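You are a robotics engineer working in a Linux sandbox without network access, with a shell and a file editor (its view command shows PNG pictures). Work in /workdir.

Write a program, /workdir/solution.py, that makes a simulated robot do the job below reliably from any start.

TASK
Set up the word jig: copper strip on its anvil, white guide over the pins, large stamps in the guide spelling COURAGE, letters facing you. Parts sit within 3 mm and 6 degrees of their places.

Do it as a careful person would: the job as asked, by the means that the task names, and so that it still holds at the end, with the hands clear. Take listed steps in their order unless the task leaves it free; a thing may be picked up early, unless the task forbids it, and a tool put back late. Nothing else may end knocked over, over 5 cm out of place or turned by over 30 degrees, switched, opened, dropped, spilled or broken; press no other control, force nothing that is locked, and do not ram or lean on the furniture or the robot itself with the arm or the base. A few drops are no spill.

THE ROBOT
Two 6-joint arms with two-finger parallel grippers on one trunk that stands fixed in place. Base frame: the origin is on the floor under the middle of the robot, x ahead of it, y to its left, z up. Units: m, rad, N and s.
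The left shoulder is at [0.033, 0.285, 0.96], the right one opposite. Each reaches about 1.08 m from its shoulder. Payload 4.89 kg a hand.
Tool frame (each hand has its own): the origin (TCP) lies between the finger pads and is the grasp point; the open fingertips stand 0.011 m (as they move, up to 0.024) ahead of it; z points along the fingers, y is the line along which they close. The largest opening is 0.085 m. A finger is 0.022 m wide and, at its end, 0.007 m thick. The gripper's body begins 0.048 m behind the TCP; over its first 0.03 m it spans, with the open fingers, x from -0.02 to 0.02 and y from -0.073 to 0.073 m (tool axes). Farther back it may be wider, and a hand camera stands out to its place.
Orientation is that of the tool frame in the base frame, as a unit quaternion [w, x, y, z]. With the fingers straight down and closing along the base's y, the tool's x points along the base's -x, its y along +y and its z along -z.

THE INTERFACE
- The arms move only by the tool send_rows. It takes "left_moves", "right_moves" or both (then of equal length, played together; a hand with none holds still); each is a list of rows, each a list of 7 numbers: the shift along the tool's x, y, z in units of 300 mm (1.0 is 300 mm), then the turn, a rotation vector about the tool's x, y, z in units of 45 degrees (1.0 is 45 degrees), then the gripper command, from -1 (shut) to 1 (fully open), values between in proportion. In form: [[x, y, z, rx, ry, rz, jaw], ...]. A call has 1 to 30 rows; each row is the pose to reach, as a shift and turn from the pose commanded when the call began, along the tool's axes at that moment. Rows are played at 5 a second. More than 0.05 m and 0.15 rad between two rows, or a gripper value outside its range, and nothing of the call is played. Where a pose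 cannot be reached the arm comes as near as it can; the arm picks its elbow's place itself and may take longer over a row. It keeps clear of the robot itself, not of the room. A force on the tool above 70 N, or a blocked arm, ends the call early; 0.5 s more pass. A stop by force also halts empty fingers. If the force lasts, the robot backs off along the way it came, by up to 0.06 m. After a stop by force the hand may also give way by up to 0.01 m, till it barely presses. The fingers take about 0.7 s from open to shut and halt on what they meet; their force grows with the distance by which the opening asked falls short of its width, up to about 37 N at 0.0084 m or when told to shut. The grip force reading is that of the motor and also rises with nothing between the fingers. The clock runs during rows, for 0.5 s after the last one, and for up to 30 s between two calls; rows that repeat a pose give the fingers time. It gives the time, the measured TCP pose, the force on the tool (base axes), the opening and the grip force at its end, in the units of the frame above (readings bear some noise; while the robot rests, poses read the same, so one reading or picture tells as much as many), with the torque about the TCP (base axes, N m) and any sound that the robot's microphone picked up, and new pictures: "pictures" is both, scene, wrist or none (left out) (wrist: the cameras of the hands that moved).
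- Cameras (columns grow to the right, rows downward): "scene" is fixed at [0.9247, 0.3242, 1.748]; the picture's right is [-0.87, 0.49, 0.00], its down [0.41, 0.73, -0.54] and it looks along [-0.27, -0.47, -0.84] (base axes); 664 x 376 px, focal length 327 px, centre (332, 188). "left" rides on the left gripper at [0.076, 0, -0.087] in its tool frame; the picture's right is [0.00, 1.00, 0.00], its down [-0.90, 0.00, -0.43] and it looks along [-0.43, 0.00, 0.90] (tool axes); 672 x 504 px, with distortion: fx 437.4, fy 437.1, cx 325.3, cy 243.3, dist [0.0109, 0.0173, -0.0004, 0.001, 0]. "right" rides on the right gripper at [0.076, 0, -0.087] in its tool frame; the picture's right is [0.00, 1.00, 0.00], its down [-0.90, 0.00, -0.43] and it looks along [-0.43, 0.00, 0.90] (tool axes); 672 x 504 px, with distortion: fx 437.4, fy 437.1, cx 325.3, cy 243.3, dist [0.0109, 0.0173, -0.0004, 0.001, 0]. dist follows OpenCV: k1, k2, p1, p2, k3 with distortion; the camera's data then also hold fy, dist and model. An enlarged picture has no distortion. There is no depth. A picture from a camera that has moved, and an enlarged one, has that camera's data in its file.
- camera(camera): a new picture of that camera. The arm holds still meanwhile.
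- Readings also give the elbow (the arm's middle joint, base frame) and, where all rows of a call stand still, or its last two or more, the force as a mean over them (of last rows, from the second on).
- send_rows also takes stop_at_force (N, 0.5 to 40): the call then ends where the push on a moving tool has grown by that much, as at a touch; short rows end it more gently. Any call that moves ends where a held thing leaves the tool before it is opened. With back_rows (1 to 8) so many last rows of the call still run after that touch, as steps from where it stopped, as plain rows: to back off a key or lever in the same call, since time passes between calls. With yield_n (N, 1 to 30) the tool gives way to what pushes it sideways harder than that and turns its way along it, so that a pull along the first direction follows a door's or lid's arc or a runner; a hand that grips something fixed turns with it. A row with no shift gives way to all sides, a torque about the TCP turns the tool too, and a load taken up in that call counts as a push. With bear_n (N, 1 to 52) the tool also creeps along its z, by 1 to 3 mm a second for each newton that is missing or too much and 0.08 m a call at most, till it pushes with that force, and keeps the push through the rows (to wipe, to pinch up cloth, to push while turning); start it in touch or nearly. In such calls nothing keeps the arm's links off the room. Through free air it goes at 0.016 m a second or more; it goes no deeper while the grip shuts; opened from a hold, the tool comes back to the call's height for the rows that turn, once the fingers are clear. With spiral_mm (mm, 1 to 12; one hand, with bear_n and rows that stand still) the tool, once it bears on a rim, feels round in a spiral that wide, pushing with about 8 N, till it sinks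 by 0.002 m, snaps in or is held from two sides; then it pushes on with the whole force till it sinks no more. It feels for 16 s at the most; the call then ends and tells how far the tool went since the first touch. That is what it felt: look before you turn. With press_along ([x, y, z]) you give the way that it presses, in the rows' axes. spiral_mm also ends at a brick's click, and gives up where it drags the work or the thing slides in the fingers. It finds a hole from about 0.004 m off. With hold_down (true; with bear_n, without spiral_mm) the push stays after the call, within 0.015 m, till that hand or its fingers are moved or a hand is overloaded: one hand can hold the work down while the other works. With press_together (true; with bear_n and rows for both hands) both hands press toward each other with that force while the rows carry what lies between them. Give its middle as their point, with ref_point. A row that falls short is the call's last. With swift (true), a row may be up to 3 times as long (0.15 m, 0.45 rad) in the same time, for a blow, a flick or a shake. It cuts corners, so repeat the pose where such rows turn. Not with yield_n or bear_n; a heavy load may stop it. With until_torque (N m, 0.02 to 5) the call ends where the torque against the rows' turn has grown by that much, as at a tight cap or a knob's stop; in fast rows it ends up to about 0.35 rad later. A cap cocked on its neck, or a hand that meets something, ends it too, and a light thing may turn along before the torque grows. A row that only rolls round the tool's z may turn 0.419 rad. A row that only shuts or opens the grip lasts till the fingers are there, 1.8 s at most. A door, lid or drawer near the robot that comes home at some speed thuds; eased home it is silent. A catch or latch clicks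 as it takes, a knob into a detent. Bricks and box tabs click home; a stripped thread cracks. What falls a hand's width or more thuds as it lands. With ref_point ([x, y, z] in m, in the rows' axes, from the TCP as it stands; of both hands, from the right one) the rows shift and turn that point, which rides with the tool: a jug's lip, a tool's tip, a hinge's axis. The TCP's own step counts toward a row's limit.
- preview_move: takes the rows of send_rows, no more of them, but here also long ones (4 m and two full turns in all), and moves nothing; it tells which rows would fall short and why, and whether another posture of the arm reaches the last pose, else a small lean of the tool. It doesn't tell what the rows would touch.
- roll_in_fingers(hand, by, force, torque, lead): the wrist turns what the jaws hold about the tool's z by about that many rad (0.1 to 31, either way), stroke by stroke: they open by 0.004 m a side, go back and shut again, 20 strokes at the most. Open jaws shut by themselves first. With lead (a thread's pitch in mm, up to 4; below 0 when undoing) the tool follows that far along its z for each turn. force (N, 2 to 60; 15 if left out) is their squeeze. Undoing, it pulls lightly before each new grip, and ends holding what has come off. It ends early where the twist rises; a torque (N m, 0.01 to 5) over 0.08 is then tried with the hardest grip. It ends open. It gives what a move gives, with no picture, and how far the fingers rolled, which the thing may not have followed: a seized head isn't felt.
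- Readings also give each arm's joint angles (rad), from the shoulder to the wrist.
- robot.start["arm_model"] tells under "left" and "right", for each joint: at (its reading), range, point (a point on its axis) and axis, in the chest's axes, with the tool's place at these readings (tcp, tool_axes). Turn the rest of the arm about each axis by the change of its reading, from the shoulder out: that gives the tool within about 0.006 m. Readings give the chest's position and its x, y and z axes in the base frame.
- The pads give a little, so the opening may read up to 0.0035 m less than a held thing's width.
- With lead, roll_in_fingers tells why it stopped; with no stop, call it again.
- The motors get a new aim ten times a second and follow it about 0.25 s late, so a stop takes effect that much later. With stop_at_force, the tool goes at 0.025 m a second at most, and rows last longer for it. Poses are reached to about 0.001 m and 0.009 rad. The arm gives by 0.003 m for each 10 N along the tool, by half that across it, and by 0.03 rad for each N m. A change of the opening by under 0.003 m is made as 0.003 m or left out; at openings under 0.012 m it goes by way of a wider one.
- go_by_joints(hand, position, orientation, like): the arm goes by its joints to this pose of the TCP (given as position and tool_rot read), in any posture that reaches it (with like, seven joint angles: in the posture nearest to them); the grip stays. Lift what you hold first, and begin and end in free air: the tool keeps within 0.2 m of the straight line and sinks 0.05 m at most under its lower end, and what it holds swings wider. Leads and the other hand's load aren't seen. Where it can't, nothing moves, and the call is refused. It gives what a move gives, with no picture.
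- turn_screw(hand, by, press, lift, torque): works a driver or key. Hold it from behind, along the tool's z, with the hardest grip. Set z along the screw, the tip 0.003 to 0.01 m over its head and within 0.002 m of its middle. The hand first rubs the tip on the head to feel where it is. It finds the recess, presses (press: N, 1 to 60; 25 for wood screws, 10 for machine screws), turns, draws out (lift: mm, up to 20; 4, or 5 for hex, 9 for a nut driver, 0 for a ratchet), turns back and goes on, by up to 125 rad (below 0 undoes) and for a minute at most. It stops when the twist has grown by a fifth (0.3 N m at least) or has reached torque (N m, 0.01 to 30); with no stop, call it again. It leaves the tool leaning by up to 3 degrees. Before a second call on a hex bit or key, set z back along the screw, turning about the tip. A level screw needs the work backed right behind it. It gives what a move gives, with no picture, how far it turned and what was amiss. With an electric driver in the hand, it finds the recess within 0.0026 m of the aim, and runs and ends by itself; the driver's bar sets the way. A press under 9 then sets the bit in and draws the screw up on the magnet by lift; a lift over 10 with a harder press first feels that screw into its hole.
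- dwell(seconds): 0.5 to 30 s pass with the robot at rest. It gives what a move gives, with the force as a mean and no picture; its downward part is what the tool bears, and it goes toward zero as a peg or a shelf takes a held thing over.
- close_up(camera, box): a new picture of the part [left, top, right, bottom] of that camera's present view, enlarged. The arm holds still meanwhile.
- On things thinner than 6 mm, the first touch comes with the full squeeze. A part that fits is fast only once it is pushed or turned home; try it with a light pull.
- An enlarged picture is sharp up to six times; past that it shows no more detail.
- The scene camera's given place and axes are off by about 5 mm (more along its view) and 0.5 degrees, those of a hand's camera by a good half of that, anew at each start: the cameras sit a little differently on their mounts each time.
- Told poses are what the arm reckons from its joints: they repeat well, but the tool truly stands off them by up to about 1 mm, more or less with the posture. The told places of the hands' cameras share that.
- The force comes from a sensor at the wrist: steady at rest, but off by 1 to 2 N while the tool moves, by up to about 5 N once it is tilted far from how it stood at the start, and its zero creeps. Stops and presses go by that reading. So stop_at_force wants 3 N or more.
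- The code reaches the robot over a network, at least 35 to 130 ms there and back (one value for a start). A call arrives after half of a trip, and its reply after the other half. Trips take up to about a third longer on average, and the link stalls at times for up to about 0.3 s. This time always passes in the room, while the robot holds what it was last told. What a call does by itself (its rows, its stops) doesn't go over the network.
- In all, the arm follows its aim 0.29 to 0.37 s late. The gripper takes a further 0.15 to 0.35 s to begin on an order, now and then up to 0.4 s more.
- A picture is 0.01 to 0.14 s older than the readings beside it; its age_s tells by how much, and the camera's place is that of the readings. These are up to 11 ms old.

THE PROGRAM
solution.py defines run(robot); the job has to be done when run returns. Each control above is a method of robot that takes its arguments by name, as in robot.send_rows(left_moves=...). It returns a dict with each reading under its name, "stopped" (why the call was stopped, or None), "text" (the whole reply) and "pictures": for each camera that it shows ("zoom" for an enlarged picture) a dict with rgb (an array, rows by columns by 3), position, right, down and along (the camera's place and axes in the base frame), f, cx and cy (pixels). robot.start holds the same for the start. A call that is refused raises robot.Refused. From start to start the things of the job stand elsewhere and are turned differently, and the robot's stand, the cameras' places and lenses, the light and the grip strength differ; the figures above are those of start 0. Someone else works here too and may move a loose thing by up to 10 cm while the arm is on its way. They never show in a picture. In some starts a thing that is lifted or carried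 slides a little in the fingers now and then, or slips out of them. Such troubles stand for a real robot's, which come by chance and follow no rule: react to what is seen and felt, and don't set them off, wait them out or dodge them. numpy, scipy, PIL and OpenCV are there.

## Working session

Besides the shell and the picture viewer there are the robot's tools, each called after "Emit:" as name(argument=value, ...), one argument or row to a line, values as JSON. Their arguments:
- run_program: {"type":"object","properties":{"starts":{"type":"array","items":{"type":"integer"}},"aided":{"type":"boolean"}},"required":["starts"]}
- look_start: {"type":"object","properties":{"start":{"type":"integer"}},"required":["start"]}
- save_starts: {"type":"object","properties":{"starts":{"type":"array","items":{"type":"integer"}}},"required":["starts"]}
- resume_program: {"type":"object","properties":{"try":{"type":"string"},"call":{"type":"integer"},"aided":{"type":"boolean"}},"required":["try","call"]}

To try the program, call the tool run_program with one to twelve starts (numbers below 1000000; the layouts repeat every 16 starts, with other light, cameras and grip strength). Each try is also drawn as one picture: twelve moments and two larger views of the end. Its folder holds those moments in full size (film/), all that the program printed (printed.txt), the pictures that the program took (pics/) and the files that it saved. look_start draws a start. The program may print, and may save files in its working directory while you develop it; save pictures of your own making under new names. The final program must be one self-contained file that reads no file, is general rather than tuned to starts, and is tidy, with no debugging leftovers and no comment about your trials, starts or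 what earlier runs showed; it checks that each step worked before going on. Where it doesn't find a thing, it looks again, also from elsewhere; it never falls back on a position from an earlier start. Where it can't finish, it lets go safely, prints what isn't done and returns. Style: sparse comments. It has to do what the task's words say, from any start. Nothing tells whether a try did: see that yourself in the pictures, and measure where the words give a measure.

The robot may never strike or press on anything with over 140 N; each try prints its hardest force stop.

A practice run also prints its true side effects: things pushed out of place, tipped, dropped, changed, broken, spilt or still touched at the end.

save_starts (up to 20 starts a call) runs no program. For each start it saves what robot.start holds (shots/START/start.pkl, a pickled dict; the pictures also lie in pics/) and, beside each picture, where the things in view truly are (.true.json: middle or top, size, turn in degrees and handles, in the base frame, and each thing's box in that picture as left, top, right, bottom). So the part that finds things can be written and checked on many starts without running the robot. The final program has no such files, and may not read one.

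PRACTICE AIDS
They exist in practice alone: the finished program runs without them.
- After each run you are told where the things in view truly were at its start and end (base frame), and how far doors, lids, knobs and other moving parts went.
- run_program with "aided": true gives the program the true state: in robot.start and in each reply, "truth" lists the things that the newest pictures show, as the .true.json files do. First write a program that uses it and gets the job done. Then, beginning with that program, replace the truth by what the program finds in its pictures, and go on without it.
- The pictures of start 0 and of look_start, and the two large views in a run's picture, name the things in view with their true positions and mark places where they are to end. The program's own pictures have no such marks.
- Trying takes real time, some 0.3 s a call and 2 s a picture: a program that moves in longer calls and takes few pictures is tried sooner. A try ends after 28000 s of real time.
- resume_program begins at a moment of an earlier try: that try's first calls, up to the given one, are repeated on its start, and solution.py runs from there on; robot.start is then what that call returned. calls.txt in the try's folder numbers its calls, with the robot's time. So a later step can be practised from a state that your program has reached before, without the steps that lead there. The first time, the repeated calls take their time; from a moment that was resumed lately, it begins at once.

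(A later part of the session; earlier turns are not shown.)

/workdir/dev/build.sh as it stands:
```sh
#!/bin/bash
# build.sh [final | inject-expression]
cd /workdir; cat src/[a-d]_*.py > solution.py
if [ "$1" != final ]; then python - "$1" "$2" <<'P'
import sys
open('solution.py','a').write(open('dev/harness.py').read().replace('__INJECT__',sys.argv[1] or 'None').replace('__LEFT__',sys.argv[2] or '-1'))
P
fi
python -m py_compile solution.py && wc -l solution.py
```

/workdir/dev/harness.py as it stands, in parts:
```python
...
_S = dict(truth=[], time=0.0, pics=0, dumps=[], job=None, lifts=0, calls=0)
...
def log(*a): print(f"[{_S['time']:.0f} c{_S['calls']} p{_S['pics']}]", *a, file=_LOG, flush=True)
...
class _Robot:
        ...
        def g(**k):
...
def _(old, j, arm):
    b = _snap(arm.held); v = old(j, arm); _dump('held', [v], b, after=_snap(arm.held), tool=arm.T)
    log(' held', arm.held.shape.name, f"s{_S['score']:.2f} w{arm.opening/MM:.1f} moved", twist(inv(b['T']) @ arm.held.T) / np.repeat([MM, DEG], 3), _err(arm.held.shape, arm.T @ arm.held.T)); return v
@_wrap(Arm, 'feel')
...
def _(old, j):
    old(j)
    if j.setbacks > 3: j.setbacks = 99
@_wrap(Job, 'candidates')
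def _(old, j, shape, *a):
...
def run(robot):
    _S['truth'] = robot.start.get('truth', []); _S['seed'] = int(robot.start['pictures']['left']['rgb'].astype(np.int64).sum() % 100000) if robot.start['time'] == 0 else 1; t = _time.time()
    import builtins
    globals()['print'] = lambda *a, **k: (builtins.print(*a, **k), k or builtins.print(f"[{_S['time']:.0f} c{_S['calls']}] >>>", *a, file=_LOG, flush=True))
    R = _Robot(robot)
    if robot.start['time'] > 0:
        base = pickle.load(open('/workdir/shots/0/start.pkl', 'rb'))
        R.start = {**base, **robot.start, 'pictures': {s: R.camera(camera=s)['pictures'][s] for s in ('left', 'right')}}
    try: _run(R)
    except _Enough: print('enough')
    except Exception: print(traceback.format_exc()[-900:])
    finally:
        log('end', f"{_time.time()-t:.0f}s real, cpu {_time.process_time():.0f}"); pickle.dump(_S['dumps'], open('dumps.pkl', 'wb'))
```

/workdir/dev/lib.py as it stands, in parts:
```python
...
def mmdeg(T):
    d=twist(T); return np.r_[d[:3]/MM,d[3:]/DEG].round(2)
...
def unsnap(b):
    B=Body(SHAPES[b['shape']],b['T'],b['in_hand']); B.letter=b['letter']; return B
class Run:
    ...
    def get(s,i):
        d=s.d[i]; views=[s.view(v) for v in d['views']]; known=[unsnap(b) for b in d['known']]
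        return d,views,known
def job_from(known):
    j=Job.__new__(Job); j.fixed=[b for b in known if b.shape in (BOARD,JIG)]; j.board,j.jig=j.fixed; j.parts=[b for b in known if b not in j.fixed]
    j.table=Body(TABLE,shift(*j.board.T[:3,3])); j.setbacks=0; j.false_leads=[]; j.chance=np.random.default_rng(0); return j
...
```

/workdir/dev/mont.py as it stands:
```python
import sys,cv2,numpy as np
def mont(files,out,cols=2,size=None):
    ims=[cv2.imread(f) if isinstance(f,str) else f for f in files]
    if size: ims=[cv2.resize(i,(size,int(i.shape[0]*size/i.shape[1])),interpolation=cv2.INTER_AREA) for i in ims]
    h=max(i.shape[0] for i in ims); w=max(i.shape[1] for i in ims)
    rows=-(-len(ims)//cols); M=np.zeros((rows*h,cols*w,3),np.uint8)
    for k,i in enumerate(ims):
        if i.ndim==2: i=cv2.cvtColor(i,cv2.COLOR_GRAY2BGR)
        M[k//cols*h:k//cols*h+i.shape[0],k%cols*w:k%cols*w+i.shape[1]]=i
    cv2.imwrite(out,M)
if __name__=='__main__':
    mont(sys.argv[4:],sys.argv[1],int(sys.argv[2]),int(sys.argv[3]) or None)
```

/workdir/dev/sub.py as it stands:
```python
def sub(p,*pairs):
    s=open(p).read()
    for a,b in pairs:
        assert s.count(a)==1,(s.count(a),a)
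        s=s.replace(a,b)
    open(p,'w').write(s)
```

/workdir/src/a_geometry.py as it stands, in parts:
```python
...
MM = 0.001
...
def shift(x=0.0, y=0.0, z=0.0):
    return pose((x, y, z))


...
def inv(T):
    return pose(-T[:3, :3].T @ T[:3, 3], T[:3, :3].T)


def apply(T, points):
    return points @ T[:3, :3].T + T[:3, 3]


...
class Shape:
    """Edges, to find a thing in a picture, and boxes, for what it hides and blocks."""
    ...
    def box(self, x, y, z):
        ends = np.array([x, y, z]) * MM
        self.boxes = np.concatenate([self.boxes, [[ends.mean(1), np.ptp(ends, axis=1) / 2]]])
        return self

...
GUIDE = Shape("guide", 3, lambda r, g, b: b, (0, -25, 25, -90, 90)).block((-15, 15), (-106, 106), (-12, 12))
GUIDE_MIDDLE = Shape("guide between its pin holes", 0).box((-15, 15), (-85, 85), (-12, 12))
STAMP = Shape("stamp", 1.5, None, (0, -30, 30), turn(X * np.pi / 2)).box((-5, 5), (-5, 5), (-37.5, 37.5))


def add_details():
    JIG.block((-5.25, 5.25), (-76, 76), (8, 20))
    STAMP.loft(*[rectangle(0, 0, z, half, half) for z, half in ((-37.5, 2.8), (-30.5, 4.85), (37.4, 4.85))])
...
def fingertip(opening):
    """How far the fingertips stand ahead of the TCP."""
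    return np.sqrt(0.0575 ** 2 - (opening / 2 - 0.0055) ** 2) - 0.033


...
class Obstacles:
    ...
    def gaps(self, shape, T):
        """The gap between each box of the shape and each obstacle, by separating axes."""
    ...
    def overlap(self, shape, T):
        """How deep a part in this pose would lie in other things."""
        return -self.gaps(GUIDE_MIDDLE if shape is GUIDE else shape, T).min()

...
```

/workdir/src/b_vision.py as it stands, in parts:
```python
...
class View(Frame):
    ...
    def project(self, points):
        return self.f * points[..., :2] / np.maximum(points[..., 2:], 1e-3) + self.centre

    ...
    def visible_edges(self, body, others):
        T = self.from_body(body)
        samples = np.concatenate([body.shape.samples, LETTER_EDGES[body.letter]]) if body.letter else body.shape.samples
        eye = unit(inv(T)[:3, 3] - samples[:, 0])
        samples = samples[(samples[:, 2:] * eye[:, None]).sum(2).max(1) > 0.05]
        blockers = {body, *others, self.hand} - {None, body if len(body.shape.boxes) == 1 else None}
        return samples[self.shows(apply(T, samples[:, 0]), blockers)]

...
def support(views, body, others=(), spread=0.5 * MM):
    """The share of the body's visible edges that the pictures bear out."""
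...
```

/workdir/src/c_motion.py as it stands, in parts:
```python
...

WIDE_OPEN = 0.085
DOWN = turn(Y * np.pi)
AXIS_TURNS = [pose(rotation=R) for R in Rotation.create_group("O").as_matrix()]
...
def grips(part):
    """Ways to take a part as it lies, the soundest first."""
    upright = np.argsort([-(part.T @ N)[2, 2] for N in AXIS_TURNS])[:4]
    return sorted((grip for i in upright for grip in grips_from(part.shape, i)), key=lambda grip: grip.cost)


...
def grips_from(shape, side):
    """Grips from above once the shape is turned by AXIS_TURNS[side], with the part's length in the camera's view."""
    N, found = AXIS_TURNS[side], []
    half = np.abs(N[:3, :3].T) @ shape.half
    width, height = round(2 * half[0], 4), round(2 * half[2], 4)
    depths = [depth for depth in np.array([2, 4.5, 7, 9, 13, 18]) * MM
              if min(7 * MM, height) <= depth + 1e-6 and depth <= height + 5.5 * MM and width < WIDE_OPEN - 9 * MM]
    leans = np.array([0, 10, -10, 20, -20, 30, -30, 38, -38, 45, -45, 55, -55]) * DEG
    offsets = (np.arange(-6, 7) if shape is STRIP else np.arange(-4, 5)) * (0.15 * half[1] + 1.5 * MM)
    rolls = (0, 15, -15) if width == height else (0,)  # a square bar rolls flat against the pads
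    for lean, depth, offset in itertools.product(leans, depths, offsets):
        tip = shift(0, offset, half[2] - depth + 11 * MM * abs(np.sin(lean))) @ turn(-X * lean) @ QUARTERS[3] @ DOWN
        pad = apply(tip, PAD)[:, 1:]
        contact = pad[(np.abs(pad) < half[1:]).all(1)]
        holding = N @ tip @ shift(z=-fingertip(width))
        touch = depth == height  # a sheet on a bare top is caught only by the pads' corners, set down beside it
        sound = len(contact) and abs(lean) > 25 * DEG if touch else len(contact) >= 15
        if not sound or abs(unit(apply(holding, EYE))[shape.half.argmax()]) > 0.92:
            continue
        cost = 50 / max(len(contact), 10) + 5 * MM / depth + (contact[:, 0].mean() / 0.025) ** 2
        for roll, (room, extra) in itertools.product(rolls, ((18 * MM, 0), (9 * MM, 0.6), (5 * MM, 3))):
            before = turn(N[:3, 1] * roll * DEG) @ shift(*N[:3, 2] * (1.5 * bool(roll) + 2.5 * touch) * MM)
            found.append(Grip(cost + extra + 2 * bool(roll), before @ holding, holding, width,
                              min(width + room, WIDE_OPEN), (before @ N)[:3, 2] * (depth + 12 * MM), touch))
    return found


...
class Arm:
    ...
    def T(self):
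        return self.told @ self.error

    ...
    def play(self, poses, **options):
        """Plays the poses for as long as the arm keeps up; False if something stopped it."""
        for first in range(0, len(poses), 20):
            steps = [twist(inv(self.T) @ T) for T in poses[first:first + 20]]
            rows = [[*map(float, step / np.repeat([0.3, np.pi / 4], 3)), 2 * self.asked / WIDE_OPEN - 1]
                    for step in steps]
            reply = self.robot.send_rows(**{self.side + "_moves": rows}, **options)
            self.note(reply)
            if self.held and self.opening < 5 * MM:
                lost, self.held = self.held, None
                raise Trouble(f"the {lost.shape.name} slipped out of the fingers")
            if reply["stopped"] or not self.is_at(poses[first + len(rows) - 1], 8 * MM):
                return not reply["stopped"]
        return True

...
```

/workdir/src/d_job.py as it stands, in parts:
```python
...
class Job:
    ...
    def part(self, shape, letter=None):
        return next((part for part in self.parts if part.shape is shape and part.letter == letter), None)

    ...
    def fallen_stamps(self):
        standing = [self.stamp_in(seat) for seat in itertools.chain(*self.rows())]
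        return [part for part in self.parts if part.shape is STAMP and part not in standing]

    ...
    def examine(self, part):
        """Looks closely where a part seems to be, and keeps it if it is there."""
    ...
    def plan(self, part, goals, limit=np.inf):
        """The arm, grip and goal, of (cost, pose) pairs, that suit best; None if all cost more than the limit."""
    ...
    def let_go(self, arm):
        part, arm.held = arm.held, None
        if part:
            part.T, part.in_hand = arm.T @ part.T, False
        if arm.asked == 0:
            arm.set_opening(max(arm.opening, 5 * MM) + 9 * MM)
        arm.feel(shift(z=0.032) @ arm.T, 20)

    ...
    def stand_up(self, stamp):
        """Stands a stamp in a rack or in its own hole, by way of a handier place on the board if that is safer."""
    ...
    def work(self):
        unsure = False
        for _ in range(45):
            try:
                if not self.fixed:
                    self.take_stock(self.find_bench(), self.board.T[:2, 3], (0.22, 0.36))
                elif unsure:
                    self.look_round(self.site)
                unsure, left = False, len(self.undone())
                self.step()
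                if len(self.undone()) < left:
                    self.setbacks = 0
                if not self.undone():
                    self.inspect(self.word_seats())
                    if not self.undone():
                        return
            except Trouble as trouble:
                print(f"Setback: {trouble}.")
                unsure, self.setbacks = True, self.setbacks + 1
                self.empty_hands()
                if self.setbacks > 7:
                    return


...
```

```bash
cd /workdir && python - <<'E'
exec(open('dev/sub.py').read())
sub('src/a_geometry.py',
('''GUIDE_MIDDLE = Shape("guide between its pin holes", 0).box((-15, 15), (-85, 85), (-12, 12))
''',''),
('''.box((-5, 5), (-5, 5), (-37.5, 37.5))

''','''.box((-5, 5), (-5, 5), (-37.5, 37.5))
MIDDLES = {GUIDE: Shape("guide between its pin holes", 0).box((-15, 15), (-85, 85), (-12, 12)),
           STAMP: Shape("stamp less the ends, which may be in a hole", 0).box((-5, 5), (-5, 5), (-26, 26))}

'''),
('self.gaps(GUIDE_MIDDLE if shape is GUIDE else shape, T)','self.gaps(MIDDLES.get(shape, shape), T)'))
sub('src/c_motion.py',
('''    upright = np.argsort([-(part.T @ N)[2, 2] for N in AXIS_TURNS])[:4]
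    return sorted((grip for i in upright for grip in grips_from(part.shape, i)), key=lambda grip: grip.cost)
''','''    sides = [i for i, N in enumerate(AXIS_TURNS) if (part.T @ N)[2, 2] > 0.3]
    return sorted((grip for i in sides for grip in grips_from(part.shape, i)), key=lambda grip: grip.cost)
'''))
sub('src/d_job.py',('for _ in range(45):','for _ in range(90):'),('if self.setbacks > 7:','if self.setbacks > 11:'))
sub('dev/harness.py',
('''    old(j)
    if j.setbacks > 3: j.setbacks = 99''','''    old(j)
    _S['hard'] = (0 if j.setbacks == 1 else _S.get('hard', 0)) + ('slipped' not in _S.get('said', ''))
    if _S['hard'] > 2: j.setbacks = 99'''),
("lambda *a, **k: (builtins.print(*a, **k), k or","lambda *a, **k: (builtins.print(*a, **k), k or _S.update(said=str(a)) or"),
('''log(' held', arm.held.shape.name, f"s{_S['score']:.2f} w''','''log(' held', arm.held.shape.name, f"jig{len(v.visible_edges(j.jig, j.fixed + j.parts))}/{support([v], j.jig, j.fixed + j.parts):.2f} s{_S['score']:.2f} w'''))
E
cat dev/t22.py; cat > dev/t31.py <<'E'
exec(open('/workdir/dev/lib.py').read())
class R: start=pickle.load(open('/workdir/shots/0/start.pkl','rb'))
d=pickle.load(open('/workdir/runs/023_start63/dumps.pkl','rb'))[-1]
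j=job_from([unsnap(b) for b in d['known']]); j.arms=[Arm(R,s) for s in ('right','left')]
st=j.fallen_stamps()[0]; print(mmdeg(st.T))
def tr(part,goals,limit=np.inf):
    t=time.time(); r=j.plan(part,goals,limit)
    if r: arm,g,goal=r; T=part.T@g.T; print(arm.side,round(g.cost,1),g.opening,T[:3,2],T[:3,0],'tip',(inv(part.T)@T@shift(z=fingertip(g.width)))[:3,3]/MM,mmdeg(goal),round(time.time()-t))
    else: print('none',round(time.time()-t))
    return bool(r)
j.transfer=tr; j.inspect=lambda s:0
j.stand_up(st)
E
python dev/t31.py
```

```text
# graspability of fallen stamps
exec(open('/workdir/dev/lib.py').read())
from multiprocessing import Pool
class R: start=pickle.load(open('/workdir/shots/8/start.pkl','rb'))
def mk(J,n):
    j=Job(R); j.board.T=shift(J[0]+0.04,J[1],0.8045); j.jig.T=shift(*J,0.817); j.table.T=j.board.T.copy(); j.fixed=[j.board,j.jig]
    j.parts=[Body(STRIP,j.seat(STRIP)),Body(GUIDE,j.seat(GUIDE))]
    for l,s in zip('URONGECA',j.rack_seats()):
        k=WORD.find(l)
        if k==n: continue
        b=Body(STAMP,j.word_seats()[k] if 0<=k<n else s); b.letter=l if k>=0 else None; j.parts.append(b)
    return j
def sample(seed):
    rng=np.random.default_rng(seed); J=(rng.choice([0.645,0.745,0.795]),rng.choice([-0.05,0,0.05,0.1])); n=rng.integers(7); j=mk(J,n); ob=j.obstacles()
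    y=rng.uniform(-0.2,0.2); yaw=rng.uniform(0,2*np.pi) if rng.random()<0.5 else rng.normal(np.pi*rng.integers(2),0.35)
    x=rng.uniform(0.0,0.08)
    for dx in sorted(np.arange(-0.1,0.1,0.001),key=abs):
        T=shift(J[0]+x+dx,J[1]+y,0.814)@turn(Z*yaw)@STAMP.lying@QUARTERS[rng.integers(4)]
        if ob.gaps(STAMP,T).min()>-1e-5: break
    b=Body(STAMP,T); b.letter=WORD[n]; j.parts.append(b); return j,b
def desc(part,c):
    if c is None: return 'none'
    arm,g,goal=c; return f"{arm.side[0]} w{g.width/MM:.0f} o{g.opening/MM:.0f} d{np.linalg.norm(g.approach)/MM-12:.0f} roll{gap(g.T,g.holding)[1]/DEG:.0f} tilt{np.arccos(-0.999999*(part.T@g.T)[2,2])/DEG:.0f}>{np.arccos(-0.999999*(goal@g.holding)[2,2])/DEG:.0f} c{g.cost:.1f}"
def case(seed):
    j,b=sample(seed); out=[]; t=time.time(); T0=b.T
    def transfer(part,goals,limit=np.inf):
        c=j.plan(part,goals,limit); out.append(desc(part,c))
        if c: part.T=c[2]
        return c is not None
    j.transfer=transfer; j.inspect=lambda s:None; ok=False
    try:
        for k in range(4):
            if b.letter not in j.undone(): ok=True; break
            j.step()
    except Trouble as e: out.append(str(e))
    return ok,f"{seed} {'ok ' if ok else 'BAD'} J{j.jig.T[:2,3]} {b.letter} at{((T0-j.jig.T)[:2,3]/MM).round()} yaw{np.arctan2(T0[1,2],T0[0,2])/DEG:.0f} {time.time()-t:.0f}s "+' | '.join(out)
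if __name__=='__main__':
    res=[]
    with Pool(2) as P:
        for ok,r in P.imap_unordered(case,eval(sys.argv[1])): res.append(ok); print(r,flush=True)
    print(sum(res),len(res))
[787.3  192.15 841.22  -1.08 -38.58   0.27]
left 1.0 0.028000000000000004 [-0.37 -0.02 -0.93] [-0.93  0.01  0.37] tip [-2.5  0.  -0. ] [831.14 324.11 847.12   0.     0.    89.89] 3
```

```bash
cd /workdir && python - <<'E'
exec(open('dev/sub.py').read())
sub('src/c_motion.py',
('''    depths = [depth for depth in np.array([2, 4.5, 7, 9, 13, 18]) * MM
              if min(7 * MM, height) <= depth + 1e-6 and depth <= height + 5.5 * MM and width < WIDE_OPEN - 9 * MM]
''','''    if not EMPTY < width < WIDE_OPEN - 9 * MM:
        return found
    depths = [depth for depth in np.array([2, 4.5, 7, 9, 13, 18]) * MM
              if min(7 * MM, height) <= depth + 1e-6 and depth <= height + 5.5 * MM]
'''),
('WIDE_OPEN = 0.085\n','WIDE_OPEN, EMPTY = 0.085, 0.005\n'),
('self.opening < 5 * MM','self.opening < EMPTY'))
sub('src/d_job.py',('max(arm.opening, 5 * MM)','max(arm.opening, EMPTY)'))
E
cat > dev/brief.sh <<'E'
#!/bin/bash
# setbacks other than slips, with the lines before them
for f in "$@"; do echo "== $f drops $(grep -c 'slipped out' /workdir/runs/$f/log.txt) $(grep -E 'Not in place|set up for|enough' /workdir/runs/$f/log.txt | cut -c1-80)"; grep -v -E "inspect|STOPPED stopped in row| bench s" /workdir/runs/$f/log.txt | grep -P -B${B:-3} "Setback: (?!the stamp slipped)|find \w+ False|examine.*False|lag|Traceback" | sed -E 's/^\[[0-9]+ (c[0-9]+) p[0-9]+\]/\1/; s/moved \[0\. 0\. 0\. 0\. 0\. 0\.\] //; s/\. +/ /g; s/\.\]/]/g; s/ +/ /g; s/\[ /[/g; s/true yaw/y/' | cut -c1-180 | head -${N:-24}; done
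E
chmod +x dev/brief.sh; dev/build.sh 'drops(stamp=0.7)'
```

```text
1578 solution.py
```

Emit:
run_program(
  starts=[67,68,69,70,71,72],
  aided=true,
)

```text
start 67: the program ran to its end; ended at 1579 s after 836 calls; force stops 0; side effects: none; picture: runs/024_start67/film.png
truly, at the start (base frame, m): copper strip middle [0.79, -0.258, 0.822], turned -90.0 degrees; stamp guide middle [0.895, -0.05, 0.821], turned -90.0 degrees; large letter stamp middle [0.88, 0.174, 0.846], turned -90.0 degrees; large letter stamp middle [0.88, -0.242, 0.846], turned -90.0 degrees; large letter stamp middle [0.88, -0.306, 0.846], turned -90.0 degrees; large letter stamp middle [0.88, -0.274, 0.846], turned -90.0 degrees; large letter stamp middle [0.88, 0.206, 0.846], turned -90.0 degrees; large letter stamp middle [0.88, 0.11, 0.846], turned -90.0 degrees; large letter stamp middle [0.88, 0.142, 0.846], turned -90.0 degrees; spare letter stamp middle [0.88, -0.21, 0.846], turned -90.0 degrees; word jig middle [0.795, -0.05, 0.842], turned -90.0 degrees; blue work board middle [0.835, -0.05, 0.815], turned -90.0 degrees
truly, at the end (base frame, m): stamp guide middle [0.795, -0.05, 0.857], turned -90.0 degrees; large letter stamp middle [0.795, 0.004, 0.876], turned -90.0 degrees; large letter stamp middle [0.795, -0.014, 0.876], turned -90.0 degrees; large letter stamp middle [0.795, -0.032, 0.876], turned -90.0 degrees; large letter stamp middle [0.795, -0.05, 0.876], turned -90.0 degrees; large letter stamp middle [0.795, -0.068, 0.876], turned -90.0 degrees; large letter stamp middle [0.795, -0.086, 0.876], turned -90.0 degrees; large letter stamp middle [0.796, -0.104, 0.876], turned -90.0 degrees
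truly, parts that move: silverware drawer slides from 0 (shut) to 330 (open) mm: 0 at the start, 0 to 0 on the way, 0 at the end; silver blank length turns from 0 (shut) to 75 (open) degrees: 0 at the start, 0 to 0 on the way, 0 at the end; tool drawer slides from 0 (shut) to 330 (open) mm: 0 at the start, 0 to 0 on the way, 0 at the end; silver blank length turns from 0 (shut) to 75 (open) degrees: 0 at the start, 0 to 0 on the way, 0 at the end; silver blank length turns from 0 (shut) to 75 (open) degrees: 0 at the start, 0 to 0 on the way, 0 at the end; silver blank length turns from 0 (shut) to 75 (open) degrees: 0 at the start, 0 to 0 on the way, 0 at the end; stock drawer slides from 0 (shut) to 330 (open) mm: 0 at the start, 0 to 0 on the way, 0 at the end
Setback: the stamp slipped out of the fingers.
Setback: the stamp slipped out of the fingers.
Setback: the stamp slipped out of the fingers.
Setback: the stamp slipped out of the fingers.
Setback: the stamp slipped out of the fingers.
Setback: the stamp is no longer where it was.
Setback: the stamp has slid too far in the fingers.
The jig is set up for COURAGE.

start 68: the program ran to its end; ended at 1661 s after 886 calls; force stops 0; side effects: none; picture: runs/024_start68/film.png
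truly, at the start (base frame, m): copper strip middle [0.74, -0.258, 0.822], turned -90.0 degrees; stamp guide middle [0.895, 0.107, 0.818], turned 100.0 degrees; large letter stamp middle [0.83, 0.174, 0.846], turned -90.0 degrees; large letter stamp middle [0.83, -0.242, 0.846], turned -90.0 degrees; large letter stamp middle [0.83, -0.306, 0.846], turned -90.0 degrees; large letter stamp middle [0.83, -0.274, 0.846], turned -90.0 degrees; large letter stamp middle [0.83, 0.206, 0.846], turned -90.0 degrees; large letter stamp middle [0.83, 0.11, 0.846], turned -90.0 degrees; large letter stamp middle [0.83, 0.142, 0.846], turned -90.0 degrees; spare letter stamp middle [0.83, -0.21, 0.846], turned -90.0 degrees; brass key tag middle [0.945, 0.35, 0.801], turned -85.0 degrees; finished cuff bracelet middle [0.952, 0.25, 0.803], turned -10.0 degrees; word jig middle [0.745, -0.05, 0.842], turned -90.0 degrees
truly, at the end (base frame, m): stamp guide middle [0.745, -0.051, 0.857], turned 90.0 degrees; large letter stamp middle [0.745, 0.003, 0.876], turned -90.0 degrees; large letter stamp middle [0.744, -0.049, 0.874], turned -2.0 degrees; large letter stamp middle [0.83, -0.306, 0.846], turned -90.0 degrees; large letter stamp middle [0.83, -0.274, 0.846], turned -90.0 degrees; large letter stamp middle [0.83, 0.206, 0.846], turned -90.0 degrees; large letter stamp middle [0.83, 0.11, 0.846], turned -90.0 degrees; large letter stamp middle [0.83, 0.142, 0.846], turned -90.0 degrees
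truly, parts that move: silverware drawer slides from 0 (shut) to 330 (open) mm: 0 at the start, 0 to 0 on the way, 0 at the end; silver blank length turns from 0 (shut) to 75 (open) degrees: 0 at the start, 0 to 0 on the way, 0 at the end; silver blank length turns from 0 (shut) to 75 (open) degrees: 0 at the start, 0 to 0 on the way, 0 at the end; silver blank length turns from 0 (shut) to 75 (open) degrees: 0 at the start, 0 to 0 on the way, 0 at the end; tool drawer slides from 0 (shut) to 330 (open) mm: 0 at the start, 0 to 0 on the way, 0 at the end; stock drawer slides from 0 (shut) to 330 (open) mm: 0 at the start, 0 to 0 on the way, 0 at the end; silver blank length turns from 0 (shut) to 75 (open) degrees: 0 at the start, 0 to 0 on the way, 0 at the end
Setback: the stamp slipped out of the fingers.
Setback: the stamp O isn't in sight.
Setback: the stamp O isn't in sight.
Setback: the stamp O isn't in sight.
Not in place: O, U, R, A, G, E.

start 69: the program ran to its end; ended at 728 s after 386 calls; force stops 0; side effects: none; picture: runs/024_start69/film.png
truly, at the start (base frame, m): copper strip middle [0.69, -0.158, 0.822], turned -90.0 degrees; stamp guide middle [0.626, -0.115, 0.817], turned -88.0 degrees; large letter stamp middle [0.78, 0.274, 0.846], turned -90.0 degrees; large letter stamp middle [0.78, -0.142, 0.846], turned -90.0 degrees; large letter stamp middle [0.78, -0.206, 0.846], turned -90.0 degrees; large letter stamp middle [0.78, -0.174, 0.846], turned -90.0 degrees; large letter stamp middle [0.78, 0.306, 0.846], turned -90.0 degrees; large letter stamp middle [0.78, 0.21, 0.846], turned -90.0 degrees; large letter stamp middle [0.78, 0.242, 0.846], turned -90.0 degrees; spare letter stamp middle [0.78, -0.11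, 0.846], turned -90.0 degrees; word jig middle [0.695, 0.05, 0.842], turned -90.0 degrees; blue work board middle [0.735, 0.05, 0.815], turned -90.0 degrees
truly, at the end (base frame, m): copper strip middle [0.696, 0.05, 0.838], turned -89.0 degrees; stamp guide middle [0.696, 0.05, 0.857], turned 90.0 degrees; large letter stamp middle [0.696, 0.104, 0.876], turned -90.0 degrees; large letter stamp middle [0.696, 0.086, 0.876], turned -90.0 degrees; large letter stamp middle [0.696, 0.068, 0.876], turned -90.0 degrees; large letter stamp middle [0.696, 0.05, 0.876], turned -90.0 degrees; large letter stamp middle [0.696, 0.032, 0.876], turned -90.0 degrees; large letter stamp middle [0.697, 0.015, 0.876], turned -90.0 degrees; large letter stamp middle [0.697, -0.004, 0.876], turned -90.0 degrees; word jig middle [0.696, 0.05, 0.842], turned -90.0 degrees; blue work board middle [0.735, 0.05, 0.815], turned -90.0 degrees; spare letter stamp middle [0.78, -0.11, 0.846], turned -90.0 degrees; small letter stamp middle [0.92, 0.121, 0.803], turned -82.0 degrees; small letter stamp middle [0.915, 0.153, 0.803], turned -96.0 degrees; silverware drawer middle [0.805, 0.05, 0.674], slid to 0.0 (shut 0.0, open 0.33); heart stamp middle [0.945, 0.093, 0.803], turned -87.0 degrees
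truly, parts that move: punch lever turns from 0 (shut) to 80 (open) degrees: -0 at the start, -0 to -0 on the way, -0 at the end; silverware drawer slides from 0 (shut) to 330 (open) mm: 0 at the start, 0 to 0 on the way, 0 at the end; silver blank length turns from 0 (shut) to 75 (open) degrees: 0 at the start, 0 to 0 on the way, 0 at the end; tool drawer slides from 0 (shut) to 330 (open) mm: 0 at the start, 0 to 0 on the way, 0 at the end; silver blank length turns from 0 (shut) to 75 (open) degrees: 0 at the start, 0 to 0 on the way, 0 at the end; silver blank length turns from 0 (shut) to 75 (open) degrees: 0 at the start, 0 to 0 on the way, 0 at the end; silver blank length turns from 0 (shut) to 75 (open) degrees: 0 at the start, 0 to 0 on the way, 0 at the end
Setback: the guide slipped out of the fingers.
Setback: the stamp slipped out of the fingers.
Setback: the stamp slipped out of the fingers.
Traceback (most recent call last):
  File "solution.py", line 1574, in run
    try: _run(R)
         ~~~~^^^
  File "solution.py", line 1410, in run
    job.work()
    ~~~~~~~~^^
  File "solution.py", line 1392, in work
    self.step()
    ~~~~~~~~~^^
  File "solution.py", line 1462, in <lambda>
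    old = getattr(cls, name); setattr(cls, name, lambda *a, **k: f(old, *a, **k))
                                                                 ~^^^^^^^^^^^^^^
  File "solution.py", line 1560, in _
    old(j)
    ~~~^^^
  File "solution.py", line 1355, in step
    letter = self.undone()[0]
             ~~~~~~~~~~~~~^^^
IndexError: list index out of range

start 70: the program ran to its end; ended at 1370 s after 714 calls; force stops 0; side effects: none; picture: runs/024_start70/film.png
truly, at the start (base frame, m): copper strip middle [0.74, -0.208, 0.822], turned -90.0 degrees; stamp guide middle [0.845, 0.0, 0.821], turned -90.0 degrees; large letter stamp middle [0.83, 0.224, 0.846], turned -90.0 degrees; large letter stamp middle [0.83, -0.192, 0.846], turned -90.0 degrees; large letter stamp middle [0.83, -0.256, 0.846], turned -90.0 degrees; large letter stamp middle [0.83, -0.224, 0.846], turned -90.0 degrees; large letter stamp middle [0.83, 0.256, 0.846], turned -90.0 degrees; large letter stamp middle [0.83, 0.16, 0.846], turned -90.0 degrees; large letter stamp middle [0.83, 0.192, 0.846], turned -90.0 degrees; spare letter stamp middle [0.83, -0.16, 0.846], turned -90.0 degrees; word jig middle [0.745, 0.0, 0.842], turned -90.0 degrees; finished cuff bracelet middle [0.952, 0.3, 0.803], turned -10.0 degrees; brass key tag middle [0.945, 0.4, 0.801], turned -85.0 degrees; blue work board middle [0.785, 0.0, 0.815], turned -90.0 degrees
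truly, at the end (base frame, m): stamp guide middle [0.745, -0.001, 0.857], turned -90.0 degrees; large letter stamp middle [0.745, 0.054, 0.876], turned -90.0 degrees; large letter stamp middle [0.745, 0.036, 0.876], turned -90.0 degrees; large letter stamp middle [0.745, 0.018, 0.876], turned -90.0 degrees; large letter stamp middle [0.745, 0.0, 0.876], turned -90.0 degrees; large letter stamp middle [0.745, -0.018, 0.876], turned -90.0 degrees; large letter stamp middle [0.745, -0.036, 0.876], turned -90.0 degrees; large letter stamp middle [0.745, -0.055, 0.876], turned -90.0 degrees
truly, parts that move: silverware drawer slides from 0 (shut) to 330 (open) mm: 0 at the start, 0 to 0 on the way, 0 at the end; silver blank length turns from 0 (shut) to 75 (open) degrees: 0 at the start, 0 to 0 on the way, 0 at the end; silver blank length turns from 0 (shut) to 75 (open) degrees: 0 at the start, 0 to 0 on the way, 0 at the end; silver blank length turns from 0 (shut) to 75 (open) degrees: 0 at the start, 0 to 0 on the way, 0 at the end; tool drawer slides from 0 (shut) to 330 (open) mm: 0 at the start, 0 to 0 on the way, 0 at the end; silver blank length turns from 0 (shut) to 75 (open) degrees: 0 at the start, 0 to 0 on the way, 0 at the end
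Setback: the stamp slipped out of the fingers.
Setback: the stamp slipped out of the fingers.
Setback: the stamp slipped out of the fingers.
Setback: the stamp slipped out of the fingers.
Setback: the stamp slipped out of the fingers.
The jig is set up for COURAGE.

start 71: the program ran to its end; ended at 1502 s after 756 calls; force stops 0; side effects: none; picture: runs/024_start71/film.png
truly, at the start (base frame, m): copper strip middle [0.79, -0.108, 0.822], turned -90.0 degrees; stamp guide middle [0.895, 0.1, 0.821], turned -90.0 degrees; large letter stamp middle [0.88, 0.324, 0.846], turned -90.0 degrees; large letter stamp middle [0.88, -0.092, 0.846], turned -90.0 degrees; large letter stamp middle [0.88, -0.156, 0.846], turned -90.0 degrees; large letter stamp middle [0.88, -0.124, 0.846], turned -90.0 degrees; large letter stamp middle [0.88, 0.356, 0.846], turned -90.0 degrees; large letter stamp middle [0.88, 0.26, 0.846], turned -90.0 degrees; large letter stamp middle [0.88, 0.292, 0.846], turned -90.0 degrees; spare letter stamp middle [0.88, -0.06, 0.846], turned -90.0 degrees; word jig middle [0.795, 0.1, 0.842], turned -90.0 degrees
truly, at the end (base frame, m): copper strip middle [0.795, 0.1, 0.838], turned -90.0 degrees; stamp guide middle [0.795, 0.1, 0.857], turned -90.0 degrees; large letter stamp middle [0.795, 0.154, 0.876], turned -90.0 degrees; large letter stamp middle [0.795, 0.136, 0.876], turned -90.0 degrees; large letter stamp middle [0.795, 0.118, 0.876], turned -90.0 degrees; large letter stamp middle [0.795, 0.1, 0.876], turned -90.0 degrees; large letter stamp middle [0.795, 0.082, 0.876], turned -90.0 degrees; large letter stamp middle [0.795, 0.064, 0.876], turned -90.0 degrees; large letter stamp middle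 [0.795, 0.046, 0.876], turned -90.0 degrees
truly, parts that move: silverware drawer slides from 0 (shut) to 330 (open) mm: 0 at the start, 0 to 0 on the way, 0 at the end; silver blank length turns from 0 (shut) to 75 (open) degrees: 0 at the start, 0 to 0 on the way, 0 at the end; tool drawer slides from 0 (shut) to 330 (open) mm: 0 at the start, 0 to 0 on the way, 0 at the end; silver blank length turns from 0 (shut) to 75 (open) degrees: 0 at the start, 0 to 0 on the way, 0 at the end; silver blank length turns from 0 (shut) to 75 (open) degrees: 0 at the start, 0 to 0 on the way, 0 at the end; silver blank length turns from 0 (shut) to 75 (open) degrees: 0 at the start, 0 to 0 on the way, 0 at the end
Setback: the stamp slipped out of the fingers.
Setback: the stamp slipped out of the fingers.
Setback: the stamp slipped out of the fingers.
Setback: the stamp slipped out of the fingers.
Setback: the stamp has slid too far in the fingers.
The jig is set up for COURAGE.

start 72: the program ran to its end; ended at 1363 s after 725 calls; force stops 0; side effects: none; picture: runs/024_start72/film.png
truly, at the start (base frame, m): copper strip middle [0.69, -0.158, 0.822], turned -90.0 degrees; stamp guide middle [0.795, 0.05, 0.821], turned -90.0 degrees; large letter stamp middle [0.78, 0.274, 0.846], turned -90.0 degrees; large letter stamp middle [0.78, -0.142, 0.846], turned -90.0 degrees; large letter stamp middle [0.78, -0.206, 0.846], turned -90.0 degrees; large letter stamp middle [0.78, -0.174, 0.846], turned -90.0 degrees; large letter stamp middle [0.78, 0.306, 0.846], turned -90.0 degrees; large letter stamp middle [0.78, 0.21, 0.846], turned -90.0 degrees; large letter stamp middle [0.78, 0.242, 0.846], turned -90.0 degrees; spare letter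 stamp middle [0.78, -0.11, 0.846], turned -90.0 degrees; word jig middle [0.695, 0.05, 0.842], turned -90.0 degrees; blue work board middle [0.735, 0.05, 0.815], turned -90.0 degrees
truly, at the end (base frame, m): copper strip middle [0.695, 0.05, 0.838], turned -90.0 degrees; stamp guide middle [0.695, 0.05, 0.857], turned -90.0 degrees; large letter stamp middle [0.732, 0.069, 0.814], turned -10.0 degrees; large letter stamp middle [0.78, -0.142, 0.846], turned -90.0 degrees; large letter stamp middle [0.78, -0.206, 0.846], turned -90.0 degrees; large letter stamp middle [0.78, -0.174, 0.846], turned -90.0 degrees; large letter stamp middle [0.78, 0.306, 0.846], turned -90.0 degrees; large letter stamp middle [0.78, 0.21, 0.846], turned -90.0 degrees; large letter stamp middle [0.78, 0.242, 0.846], turned -90.0 degrees
truly, parts that move: silver blank length turns from 0 (shut) to 75 (open) degrees: 0 at the start, 0 to 0 on the way, 0 at the end; silverware drawer slides from 0 (shut) to 330 (open) mm: 0 at the start, 0 to 0 on the way, 0 at the end; tool drawer slides from 0 (shut) to 330 (open) mm: 0 at the start, 0 to 0 on the way, 0 at the end; silver blank length turns from 0 (shut) to 75 (open) degrees: 0 at the start, 0 to 0 on the way, 0 at the end; silver blank length turns from 0 (shut) to 75 (open) degrees: 0 at the start, 0 to 0 on the way, 0 at the end; silver blank length turns from 0 (shut) to 75 (open) degrees: 0 at the start, 0 to 0 on the way, 0 at the end; stock drawer slides from 0 (shut) to 330 (open) mm: 0 at the start, 0 to 0 on the way, 0 at the end
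Setback: the stamp slipped out of the fingers.
Setback: the stamp C isn't in sight.
Setback: the stamp C isn't in sight.
Setback: the stamp C isn't in sight.
Not in place: C, O, U, R, A, G, E.
```

```bash
cd /workdir; N=14 dev/brief.sh 024_start68 024_start72; B=7 dev/brief.sh 024_start67 024_start70 024_start71; cat dev/t28.py; cat dev/t16.py
```

```text
== 024_start68 drops 1 [1661 c886] >>> Not in place: O, U, R, A, G, E.
c109 plan stamp C left cost 0.8 open 28 depth 18 z [-0 -0 -100] cam [0 100 -0] tip [-0 -0 19.5] goal [745 4 875] 0.5s
c113 confirm stamp C True n117 s0.58>0.58 [830 174 845] r[-0 0 -0] err[0.1 -0.4 -1.1] y -90.0 tilt 0 C:0.98/s0.66
c117 INJECTED DROP stamp
c121 lag left 4 rows [13.2 6.8] [800 174 921]
--
c173 confirm guide True n1294 s0.68>0.68 [745 -50 855] r[0 -0 -0] err[0.1 0.9 -1.6] y 90.0 tilt 0
c173 confirm strip True n0 s0.00>0.00 [745 -50 837] r[0 2 -0] err[0.5 0.6 -1.1] y -90.0 tilt 0
c194 candidates stamp 0.11@42 0.08@1 0.06@88
c194 find stamp False 11s
c220 confirm guide True n1952 s0.70>0.70 [745 -50 855] r[0 -0 -0] err[0.1 0.9 -1.6] y 90.0 tilt 0
c220 confirm strip True n0 s0.00>0.00 [745 -50 837] r[0 2 -0] err[0.5 0.6 -1.1] y -90.0 tilt 0
c251 candidates stamp 0.29@135 0.26@156 0.21@128 0.11@127
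c270 examine stamp False fit0.46 -:0.00/s0.46 R:0.28/s0.49 from [700 197 811] to [701 193 808] r[-85 -35 -35] err[-129.2 -12.9 -38 ] y -90.0 tilt 0 axis [-0 100 -0]
c289 examine stamp False fit0.32 E:0.05/s0.32 -:0.00/s0.31 from [946 -407 820] to [968 -440 805] r[-74 8 66] err[138 -133.8 -40.6] y -90.0 tilt 0 axis [-49 80 35]
== 024_start72 drops 1 [1363 c725] >>> Not in place: C, O, U, R, A, G, E.
c17 candidates guide 0.49@1 0.28@60 0.27@54 0.26@43
c25 examine guide True fit0.78 from [796 50 821] to [796 50 821] r[-0 0 -0] err[0.9 0.2 -0.4] y -90.0 tilt 0 axis [0 100 -0]
c25 candidates strip 0.69@241 0.59@2 0.46@22 0.41@25
c33 examine strip False fit0.86 from [672 83 822] to [670 64 821] r[-1 36 -0] err[-19.7 222.5 -0.9] y -90.0 tilt 0 axis [0 100 -2]
--
c140 confirm guide True n1283 s0.73>0.73 [696 50 856] r[0 -0 -0] err[0.8 0.1 -1.3] y -90.0 tilt 0
c140 confirm strip True n0 s0.00>0.00 [696 50 837] r[-0 2 -0] err[1 0.4 -0.6] y -90.0 tilt 0
c156 candidates stamp 0.08@140 0.07@80 0.07@70 0.06@142
c156 find stamp False 12s
c186 confirm guide True n1896 s0.68>0.68 [696 50 856] r[0 -0 -0] err[0.8 0.1 -1.3] y -90.0 tilt 0
c186 confirm strip True n0 s0.00>0.00 [696 50 837] r[-0 2 -0] err[1 0.4 -0.6] y -90.0 tilt 0
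c215 candidates stamp 0.26@150 0.09@131 0.07@180
c233 examine stamp False fit0.26 A:0.22/s0.26 -:0.00/s0.29 from [893 -303 830] to [913 -329 817] r[-58 -27 20] err[133.3 -123.1 -28.7] y -90.0 tilt 0 axis [-53 72 45]
c233 find stamp False 73s
== 024_start67 drops 5 [1579 c836] >>> The jig is set up for COURAGE.
c288 plan stamp O right cost 1.0 open 28 depth 18 z [4 34 -94] cam [-11 -93 -34] tip [-0 -0 23.3] goal [796 -14 877] 1.9s
c291 confirm stamp O True n158 s0.65>0.80 moved [0.3 0.1 0.3 -0.2 -0 0.3] [845 -15 847] r[-0 -0 -7] err[0.9 -0.1 1.5] y -96.0 tilt 0 O:0.94/s0.80
c297 held stamp jig92/0.64 s0.58 w9.9 moved [0.2 -0.3 0.4 0.2 -0.1 -0 ] [852 -15 918] r[0 0 -0] err[0.2 -0.8 1.6] y -91.0 tilt 0
c302 confirm stamp O True n108 s0.71>0.71 [796 -14 877] r[0 -0 -0] err[-0.5 -1 1.2] y -91.0 tilt 0 O:0.90/s0.76
c310 plan stamp U right cost 0.9 open 28 depth 18 z [0 17 -98] cam [-0 -98 -17] tip [0 -2.2 21.4] goal [795 -32 877] 0.6s
c313 confirm stamp U True n118 s0.63>0.63 [881 -306 847] r[0 0 -0] err[0.6 -0.4 1.2] y -90.0 tilt 0 U:0.97/s0.74
c318 INJECTED DROP stamp
c323 lag right 7 rows [0.5 6.1] [838 -196 901]
--
c611 confirm guide True n849 s0.75>0.75 [795 -50 858] r[0 -0 -0] err[0.5 0 0.7] y -90.0 tilt 0
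c611 confirm strip True n0 s0.00>0.00 [795 -51 838] r[1 1 -0] err[0 -0.8 0.2] y -90.0 tilt 0
c630 candidates stamp 0.46@1 0.20@163
c648 examine stamp True fit0.70 -:0.00/s0.72 E:0.46/s0.60 from [835 73 814] to [835 72 814] r[75 60 60] err[0.2 0.4 0.5] y 78.0 tilt 90 axis [98 -21 -0]
c648 plan stamp none 3.1s
c648 plan stamp left cost 1.7 open 28 depth 7 z [-0 -0 -100] cam [-98 21 0] tip [-0 -2 14.2] goal [791 150 815] 2.8s
c652 confirm stamp False n128 s0.03>0.03 [835 72 814] r[75 60 60] err[34.2 -69.6 0.5] y 75.0 tilt 90
[1230 c652] >>> Setback: the stamp is no longer where it was.
--
c719 plan stamp left cost 2.7 open 28 depth 7 z [1 -82 -58] cam [-0 -58 82] tip [-0 7 0] goal [881 142 847] 2.5s
c722 confirm stamp True n122 s0.67>0.73 moved [-0 1 -0.8 -1.4 -0 -0.4] [791 147 815] r[-1 125 129] err[0.7 -0.4 1.2] y -180.0 tilt 90 -:0.00/s0.73
c729 held stamp jig45/0.58 s0.70 w9.9 moved [0.1 -1.6 0 3.4 -0.1 -0 ] [840 142 881] r[3 3 90] err[1.8 -0.2 1.7] y 89.0 tilt 2
c734 confirm stamp True n94 s0.43>0.43 [881 142 847] r[0 -0 90] err[0.6 -0.4 1.2] y 90.0 tilt 0 -:0.00/s0.77
c743 plan stamp E left cost 0.9 open 28 depth 18 z [0 17 -98] cam [-0 -98 -17] tip [0 -6.8 21.4] goal [795 -104 877] 1.3s
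c746 confirm stamp E True n122 s0.50>0.50 [881 142 847] r[0 -0 180] err[0.6 -0.4 1.2] y 90.0 tilt 0 E:0.91/s0.71
== 024_start70 drops 5 [1370 c714] >>> The jig is set up for COURAGE.
== 024_start71 drops 4 [1502 c756] >>> The jig is set up for COURAGE.
c518 plan stamp A left cost 0.8 open 28 depth 18 z [-0 0 -100] cam [-100 0 0] tip [0 -4.5 19.5] goal [795 82 876] 1.0s
c521 confirm stamp A True n115 s0.45>0.45 [880 356 846] r[-0 0 -90] err[-0.1 1 0.1] y -180.0 tilt 0 A:0.96/s0.73
c530 held stamp jig131/0.67 s0.75 w10.1 moved [0 2 -0.1 -0.6 0.1 -0 ] [851 83 914] r[-1 -0 -1] err[0.1 1.5 -1.6] y -90.0 tilt 0
c536 confirm stamp A True n105 s0.53>0.53 [795 82 876] r[0 -0 -0] err[0.5 0.3 0.1] y -90.0 tilt 0 A:0.96/s0.68
c536 plan stamp G left cost 0.8 open 28 depth 18 z [-0 0 -100] cam [0 100 0] tip [-0 -4.5 19.5] goal [794 64 876] 0.6s
c541 confirm stamp G True n119 s0.66>0.66 [880 260 846] r[0 0 -0] err[-0.2 -0 0.1] y -90.0 tilt 0 G:0.98/s0.71
c546 INJECTED DROP stamp
c551 lag left 3 rows [0.6 6.2] [852 207 898]
--
c623 plan stamp left cost 2.1 open 28 depth 7 z [-0 0 -100] cam [-100 1 0] tip [0 -2 21.4] goal [790 300 814] 3.7s
c627 confirm stamp True n128 s0.52>0.70 moved [-0.6 -0.5 0.2 0.1 -0.1 0.1] [886 177 813] r[70 69 69] err[-0.1 -0.3 -0.8] y -90.0 tilt 90 -:0.00/s0.70
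c636 held stamp jig15/0.36 s0.68 w10.1 moved [0 -0.7 -0.6 4.8 0.1 0.1] [837 302 834] r[95 -0 0] err[-0.5 1 -1.4] y -180.0 tilt 90
c641 confirm stamp True n128 s0.39>0.66 moved [-0.6 -0.6 0.9 0.4 0.4 0.2] [789 299 813] r[90 0 0] err[-0.7 0.2 -1 ] y -180.0 tilt 90 -:0.00/s0.66
c641 plan stamp left cost 2.7 open 28 depth 7 z [-0 51 -86] cam [-1 86 51] tip [-0 3.5 7.1] goal [880 324 846] 3.2s
c644 confirm stamp True n116 s0.71>0.71 [789 299 813] r[90 0 0] err[-0.7 0.2 -1 ] y -180.0 tilt 90 -:0.00/s0.71
c649 held stamp jig205/0.49 s0.73 w10.1 moved [-0 0.1 -0.2 2.3 -0.4 0 ] [837 325 879] r[2 -1 0] err[-0.4 -0.3 0.7] y -179.0 tilt 1
[1281 c649] >>> Setback: the stamp has slid too far in the fingers.
exec(open('/workdir/dev/lib.py').read())
# t28 RUN tag calls... : overlays of a dump's views
R=Run(sys.argv[1]); ims=[]
for i,d in enumerate(R.d):
    if f"{d['tag']}{d['calls']}" in sys.argv[2:]:
        _,views,known=R.get(i)
        b=[unsnap(d['after'])] if d.get('after') else []
        for v in views[:2]: ims.append(cv2.resize(overlay(v,b,[k for k in known if not b or k.shape is not b[0].shape],text=f"{d['tag']}{d['calls']}"),(600,450)))
ims=ims[:6]
while len(ims)%2: ims.append(ims[0]*0)
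cv2.imwrite('/workdir/tmp/o.png',np.vstack([np.hstack(ims[i:i+2]) for i in range(0,len(ims),2)]))
exec(open('/workdir/dev/lib.py').read())
from multiprocessing import Pool
cv2.setNumThreads(1)
def case(a):
    name,i=a; r=Run(name); d,views,known=r.get(i); j=job_from(known); t=time.time()
    tr={tuple(o['centre']):o for t_ in d['recent'][-len(views):] for o in t_ if o['name'] in NAMES['stamp']}
    seats=[s[:3,3] for row in j.rows() for s in row]
    tr=[np.array(c) for c in tr if min(np.linalg.norm(np.array(c)-s) for s in seats)>0.006]
    c=j.candidates(STAMP,views,d['middle'],d['span'])
    inside=[x for x in tr if (np.abs(x[:2]-d['middle'])<np.array(d['span'])-0.015).all()]
    dist=lambda p:min([np.linalg.norm(p.T[:3,3]-x) for x in tr]+[9])
    got=[max([s for s,p in c if np.linalg.norm(p.T[:3,3]-x)<0.012]+[0]) for x in inside]
    false=[(s,p) for s,p in c if dist(p)>0.03]; near=[s for s,p in c if 0.012<dist(p)<=0.03]
    return f"{name}/{i} {time.time()-t:.0f}s true "+' '.join(f"{g:.2f}"+('^' if x[2]>0.83 else '') for g,x in zip(got,inside))+" | false "+' '.join(f"{s:.2f}{tuple(((p.T-j.jig.T)[:3,3]/MM).round().astype(int))}" for s,p in false[:1])+" | near "+' '.join(f"{s:.2f}" for s in near[:2]),got,[s for s,p in false]
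if __name__=='__main__':
    names=[f.split('/')[-1] for p in sys.argv[2:] for f in sorted(glob.glob(f'/workdir/runs/{p}'))]
    cases=[(n,i) for n in names if n!='010_start23' for i,d in enumerate(Run(n).d) if d['tag']=='find' and d['shape']=='stamp']
    with Pool(2) as P: res=P.map(case,cases,1)
    if sys.argv[1]=='v': print('\n'.join(r[0] for r in res))
    ranks=[(sum(f>g for f in fs) if g>0.15 else 99) for _,gs,fs in res for g in gs]
    print('n',len(ranks),'first',sum(r==0 for r in ranks),'top3',sum(r<3 for r in ranks),'missed',sum(r==99 for r in ranks))
```

```bash
cd /workdir && cat > dev/t32.py <<'E'
exec(open('/workdir/dev/lib.py').read())
# t32 RUN x y z [k]: crops about a point in the views of the k-th stamp search
ims=[]
for name,p,k in eval(sys.argv[1]):
    R=Run(name); i=[i for i,d in enumerate(R.d) if d['tag']=='find' and d['shape']=='stamp'][k]
    d,views,known=R.get(i); row=[]
    for v in views[:4]:
        u=v.project(apply(inv(v.T@v.mount.T),np.array(p)*MM)); im=cv2.getRectSubPix(v.rgb[...,::-1].astype(np.uint8),(160,160),tuple(map(float,u))); row.append(cv2.resize(im,(320,320),interpolation=cv2.INTER_CUBIC))
    while len(row)<4: row.append(row[0]*0)
    ims.append(np.hstack(row)); print(name,d['middle'],d['span'],len(views))
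cv2.imwrite('/workdir/tmp/o.png',np.vstack(ims))
E
python dev/t32.py "[('024_start68',(744,-49,874),0),('024_start72',(732,69,814),0)]"; for r in 68 72; do grep -E "candidates stamp" runs/024_start$r/log.txt | cut -c1-100; done
```

```text
024_start68 [ 0.74 -0.02] (0.13, 0.13) 4
024_start72 [0.72 0.1 ] (0.13, 0.13) 4
[373 c194 p49] candidates stamp 0.11@42 0.08@1 0.06@88
[479 c251 p69] candidates stamp 0.29@135 0.26@156 0.21@128 0.11@127
[692 c366 p113] candidates stamp 0.24@137 0.17@163 0.17@161 0.10@130
[846 c448 p147] candidates stamp 0.17@131 0.14@103 0.12@107 0.12@42
[999 c538 p181] candidates stamp 0.21@106 0.19@134 0.19@164 0.17@134
[1192 c648 p223] candidates stamp 0.19@140 0.16@169 0.12@120 0.07@131
[1315 c712 p249] candidates stamp 0.11@1 0.10@115 0.08@119 0.08@116
[1418 c768 p268] candidates stamp 0.27@120 0.16@135 0.09@119 0.08@123
[1600 c865 p304] candidates stamp 0.19@111 0.06@124 0.06@129
[295 c156 p49] candidates stamp 0.08@140 0.07@80 0.07@70 0.06@142
[401 c215 p69] candidates stamp 0.26@150 0.09@131 0.07@180
[549 c291 p97] candidates stamp 0.10@115 0.08@134 0.08@131 0.07@159
[615 c319 p109] candidates stamp 0.14@189 0.07@140 0.07@79 0.06@106
[734 c390 p135] candidates stamp 0.30@134 0.21@174 0.17@137 0.11@133
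[927 c499 p177] candidates stamp 0.15@137 0.15@171 0.13@110 0.07@136
[1057 c571 p209] candidates stamp 0.11@149 0.08@153 0.05@117 0.05@129
[1162 c631 p229] candidates stamp 0.08@119 0.07@134 0.06@134 0.02@151
[1279 c689 p249] candidates stamp 0.16@117 0.13@148 0.12@114 0.08@138
```

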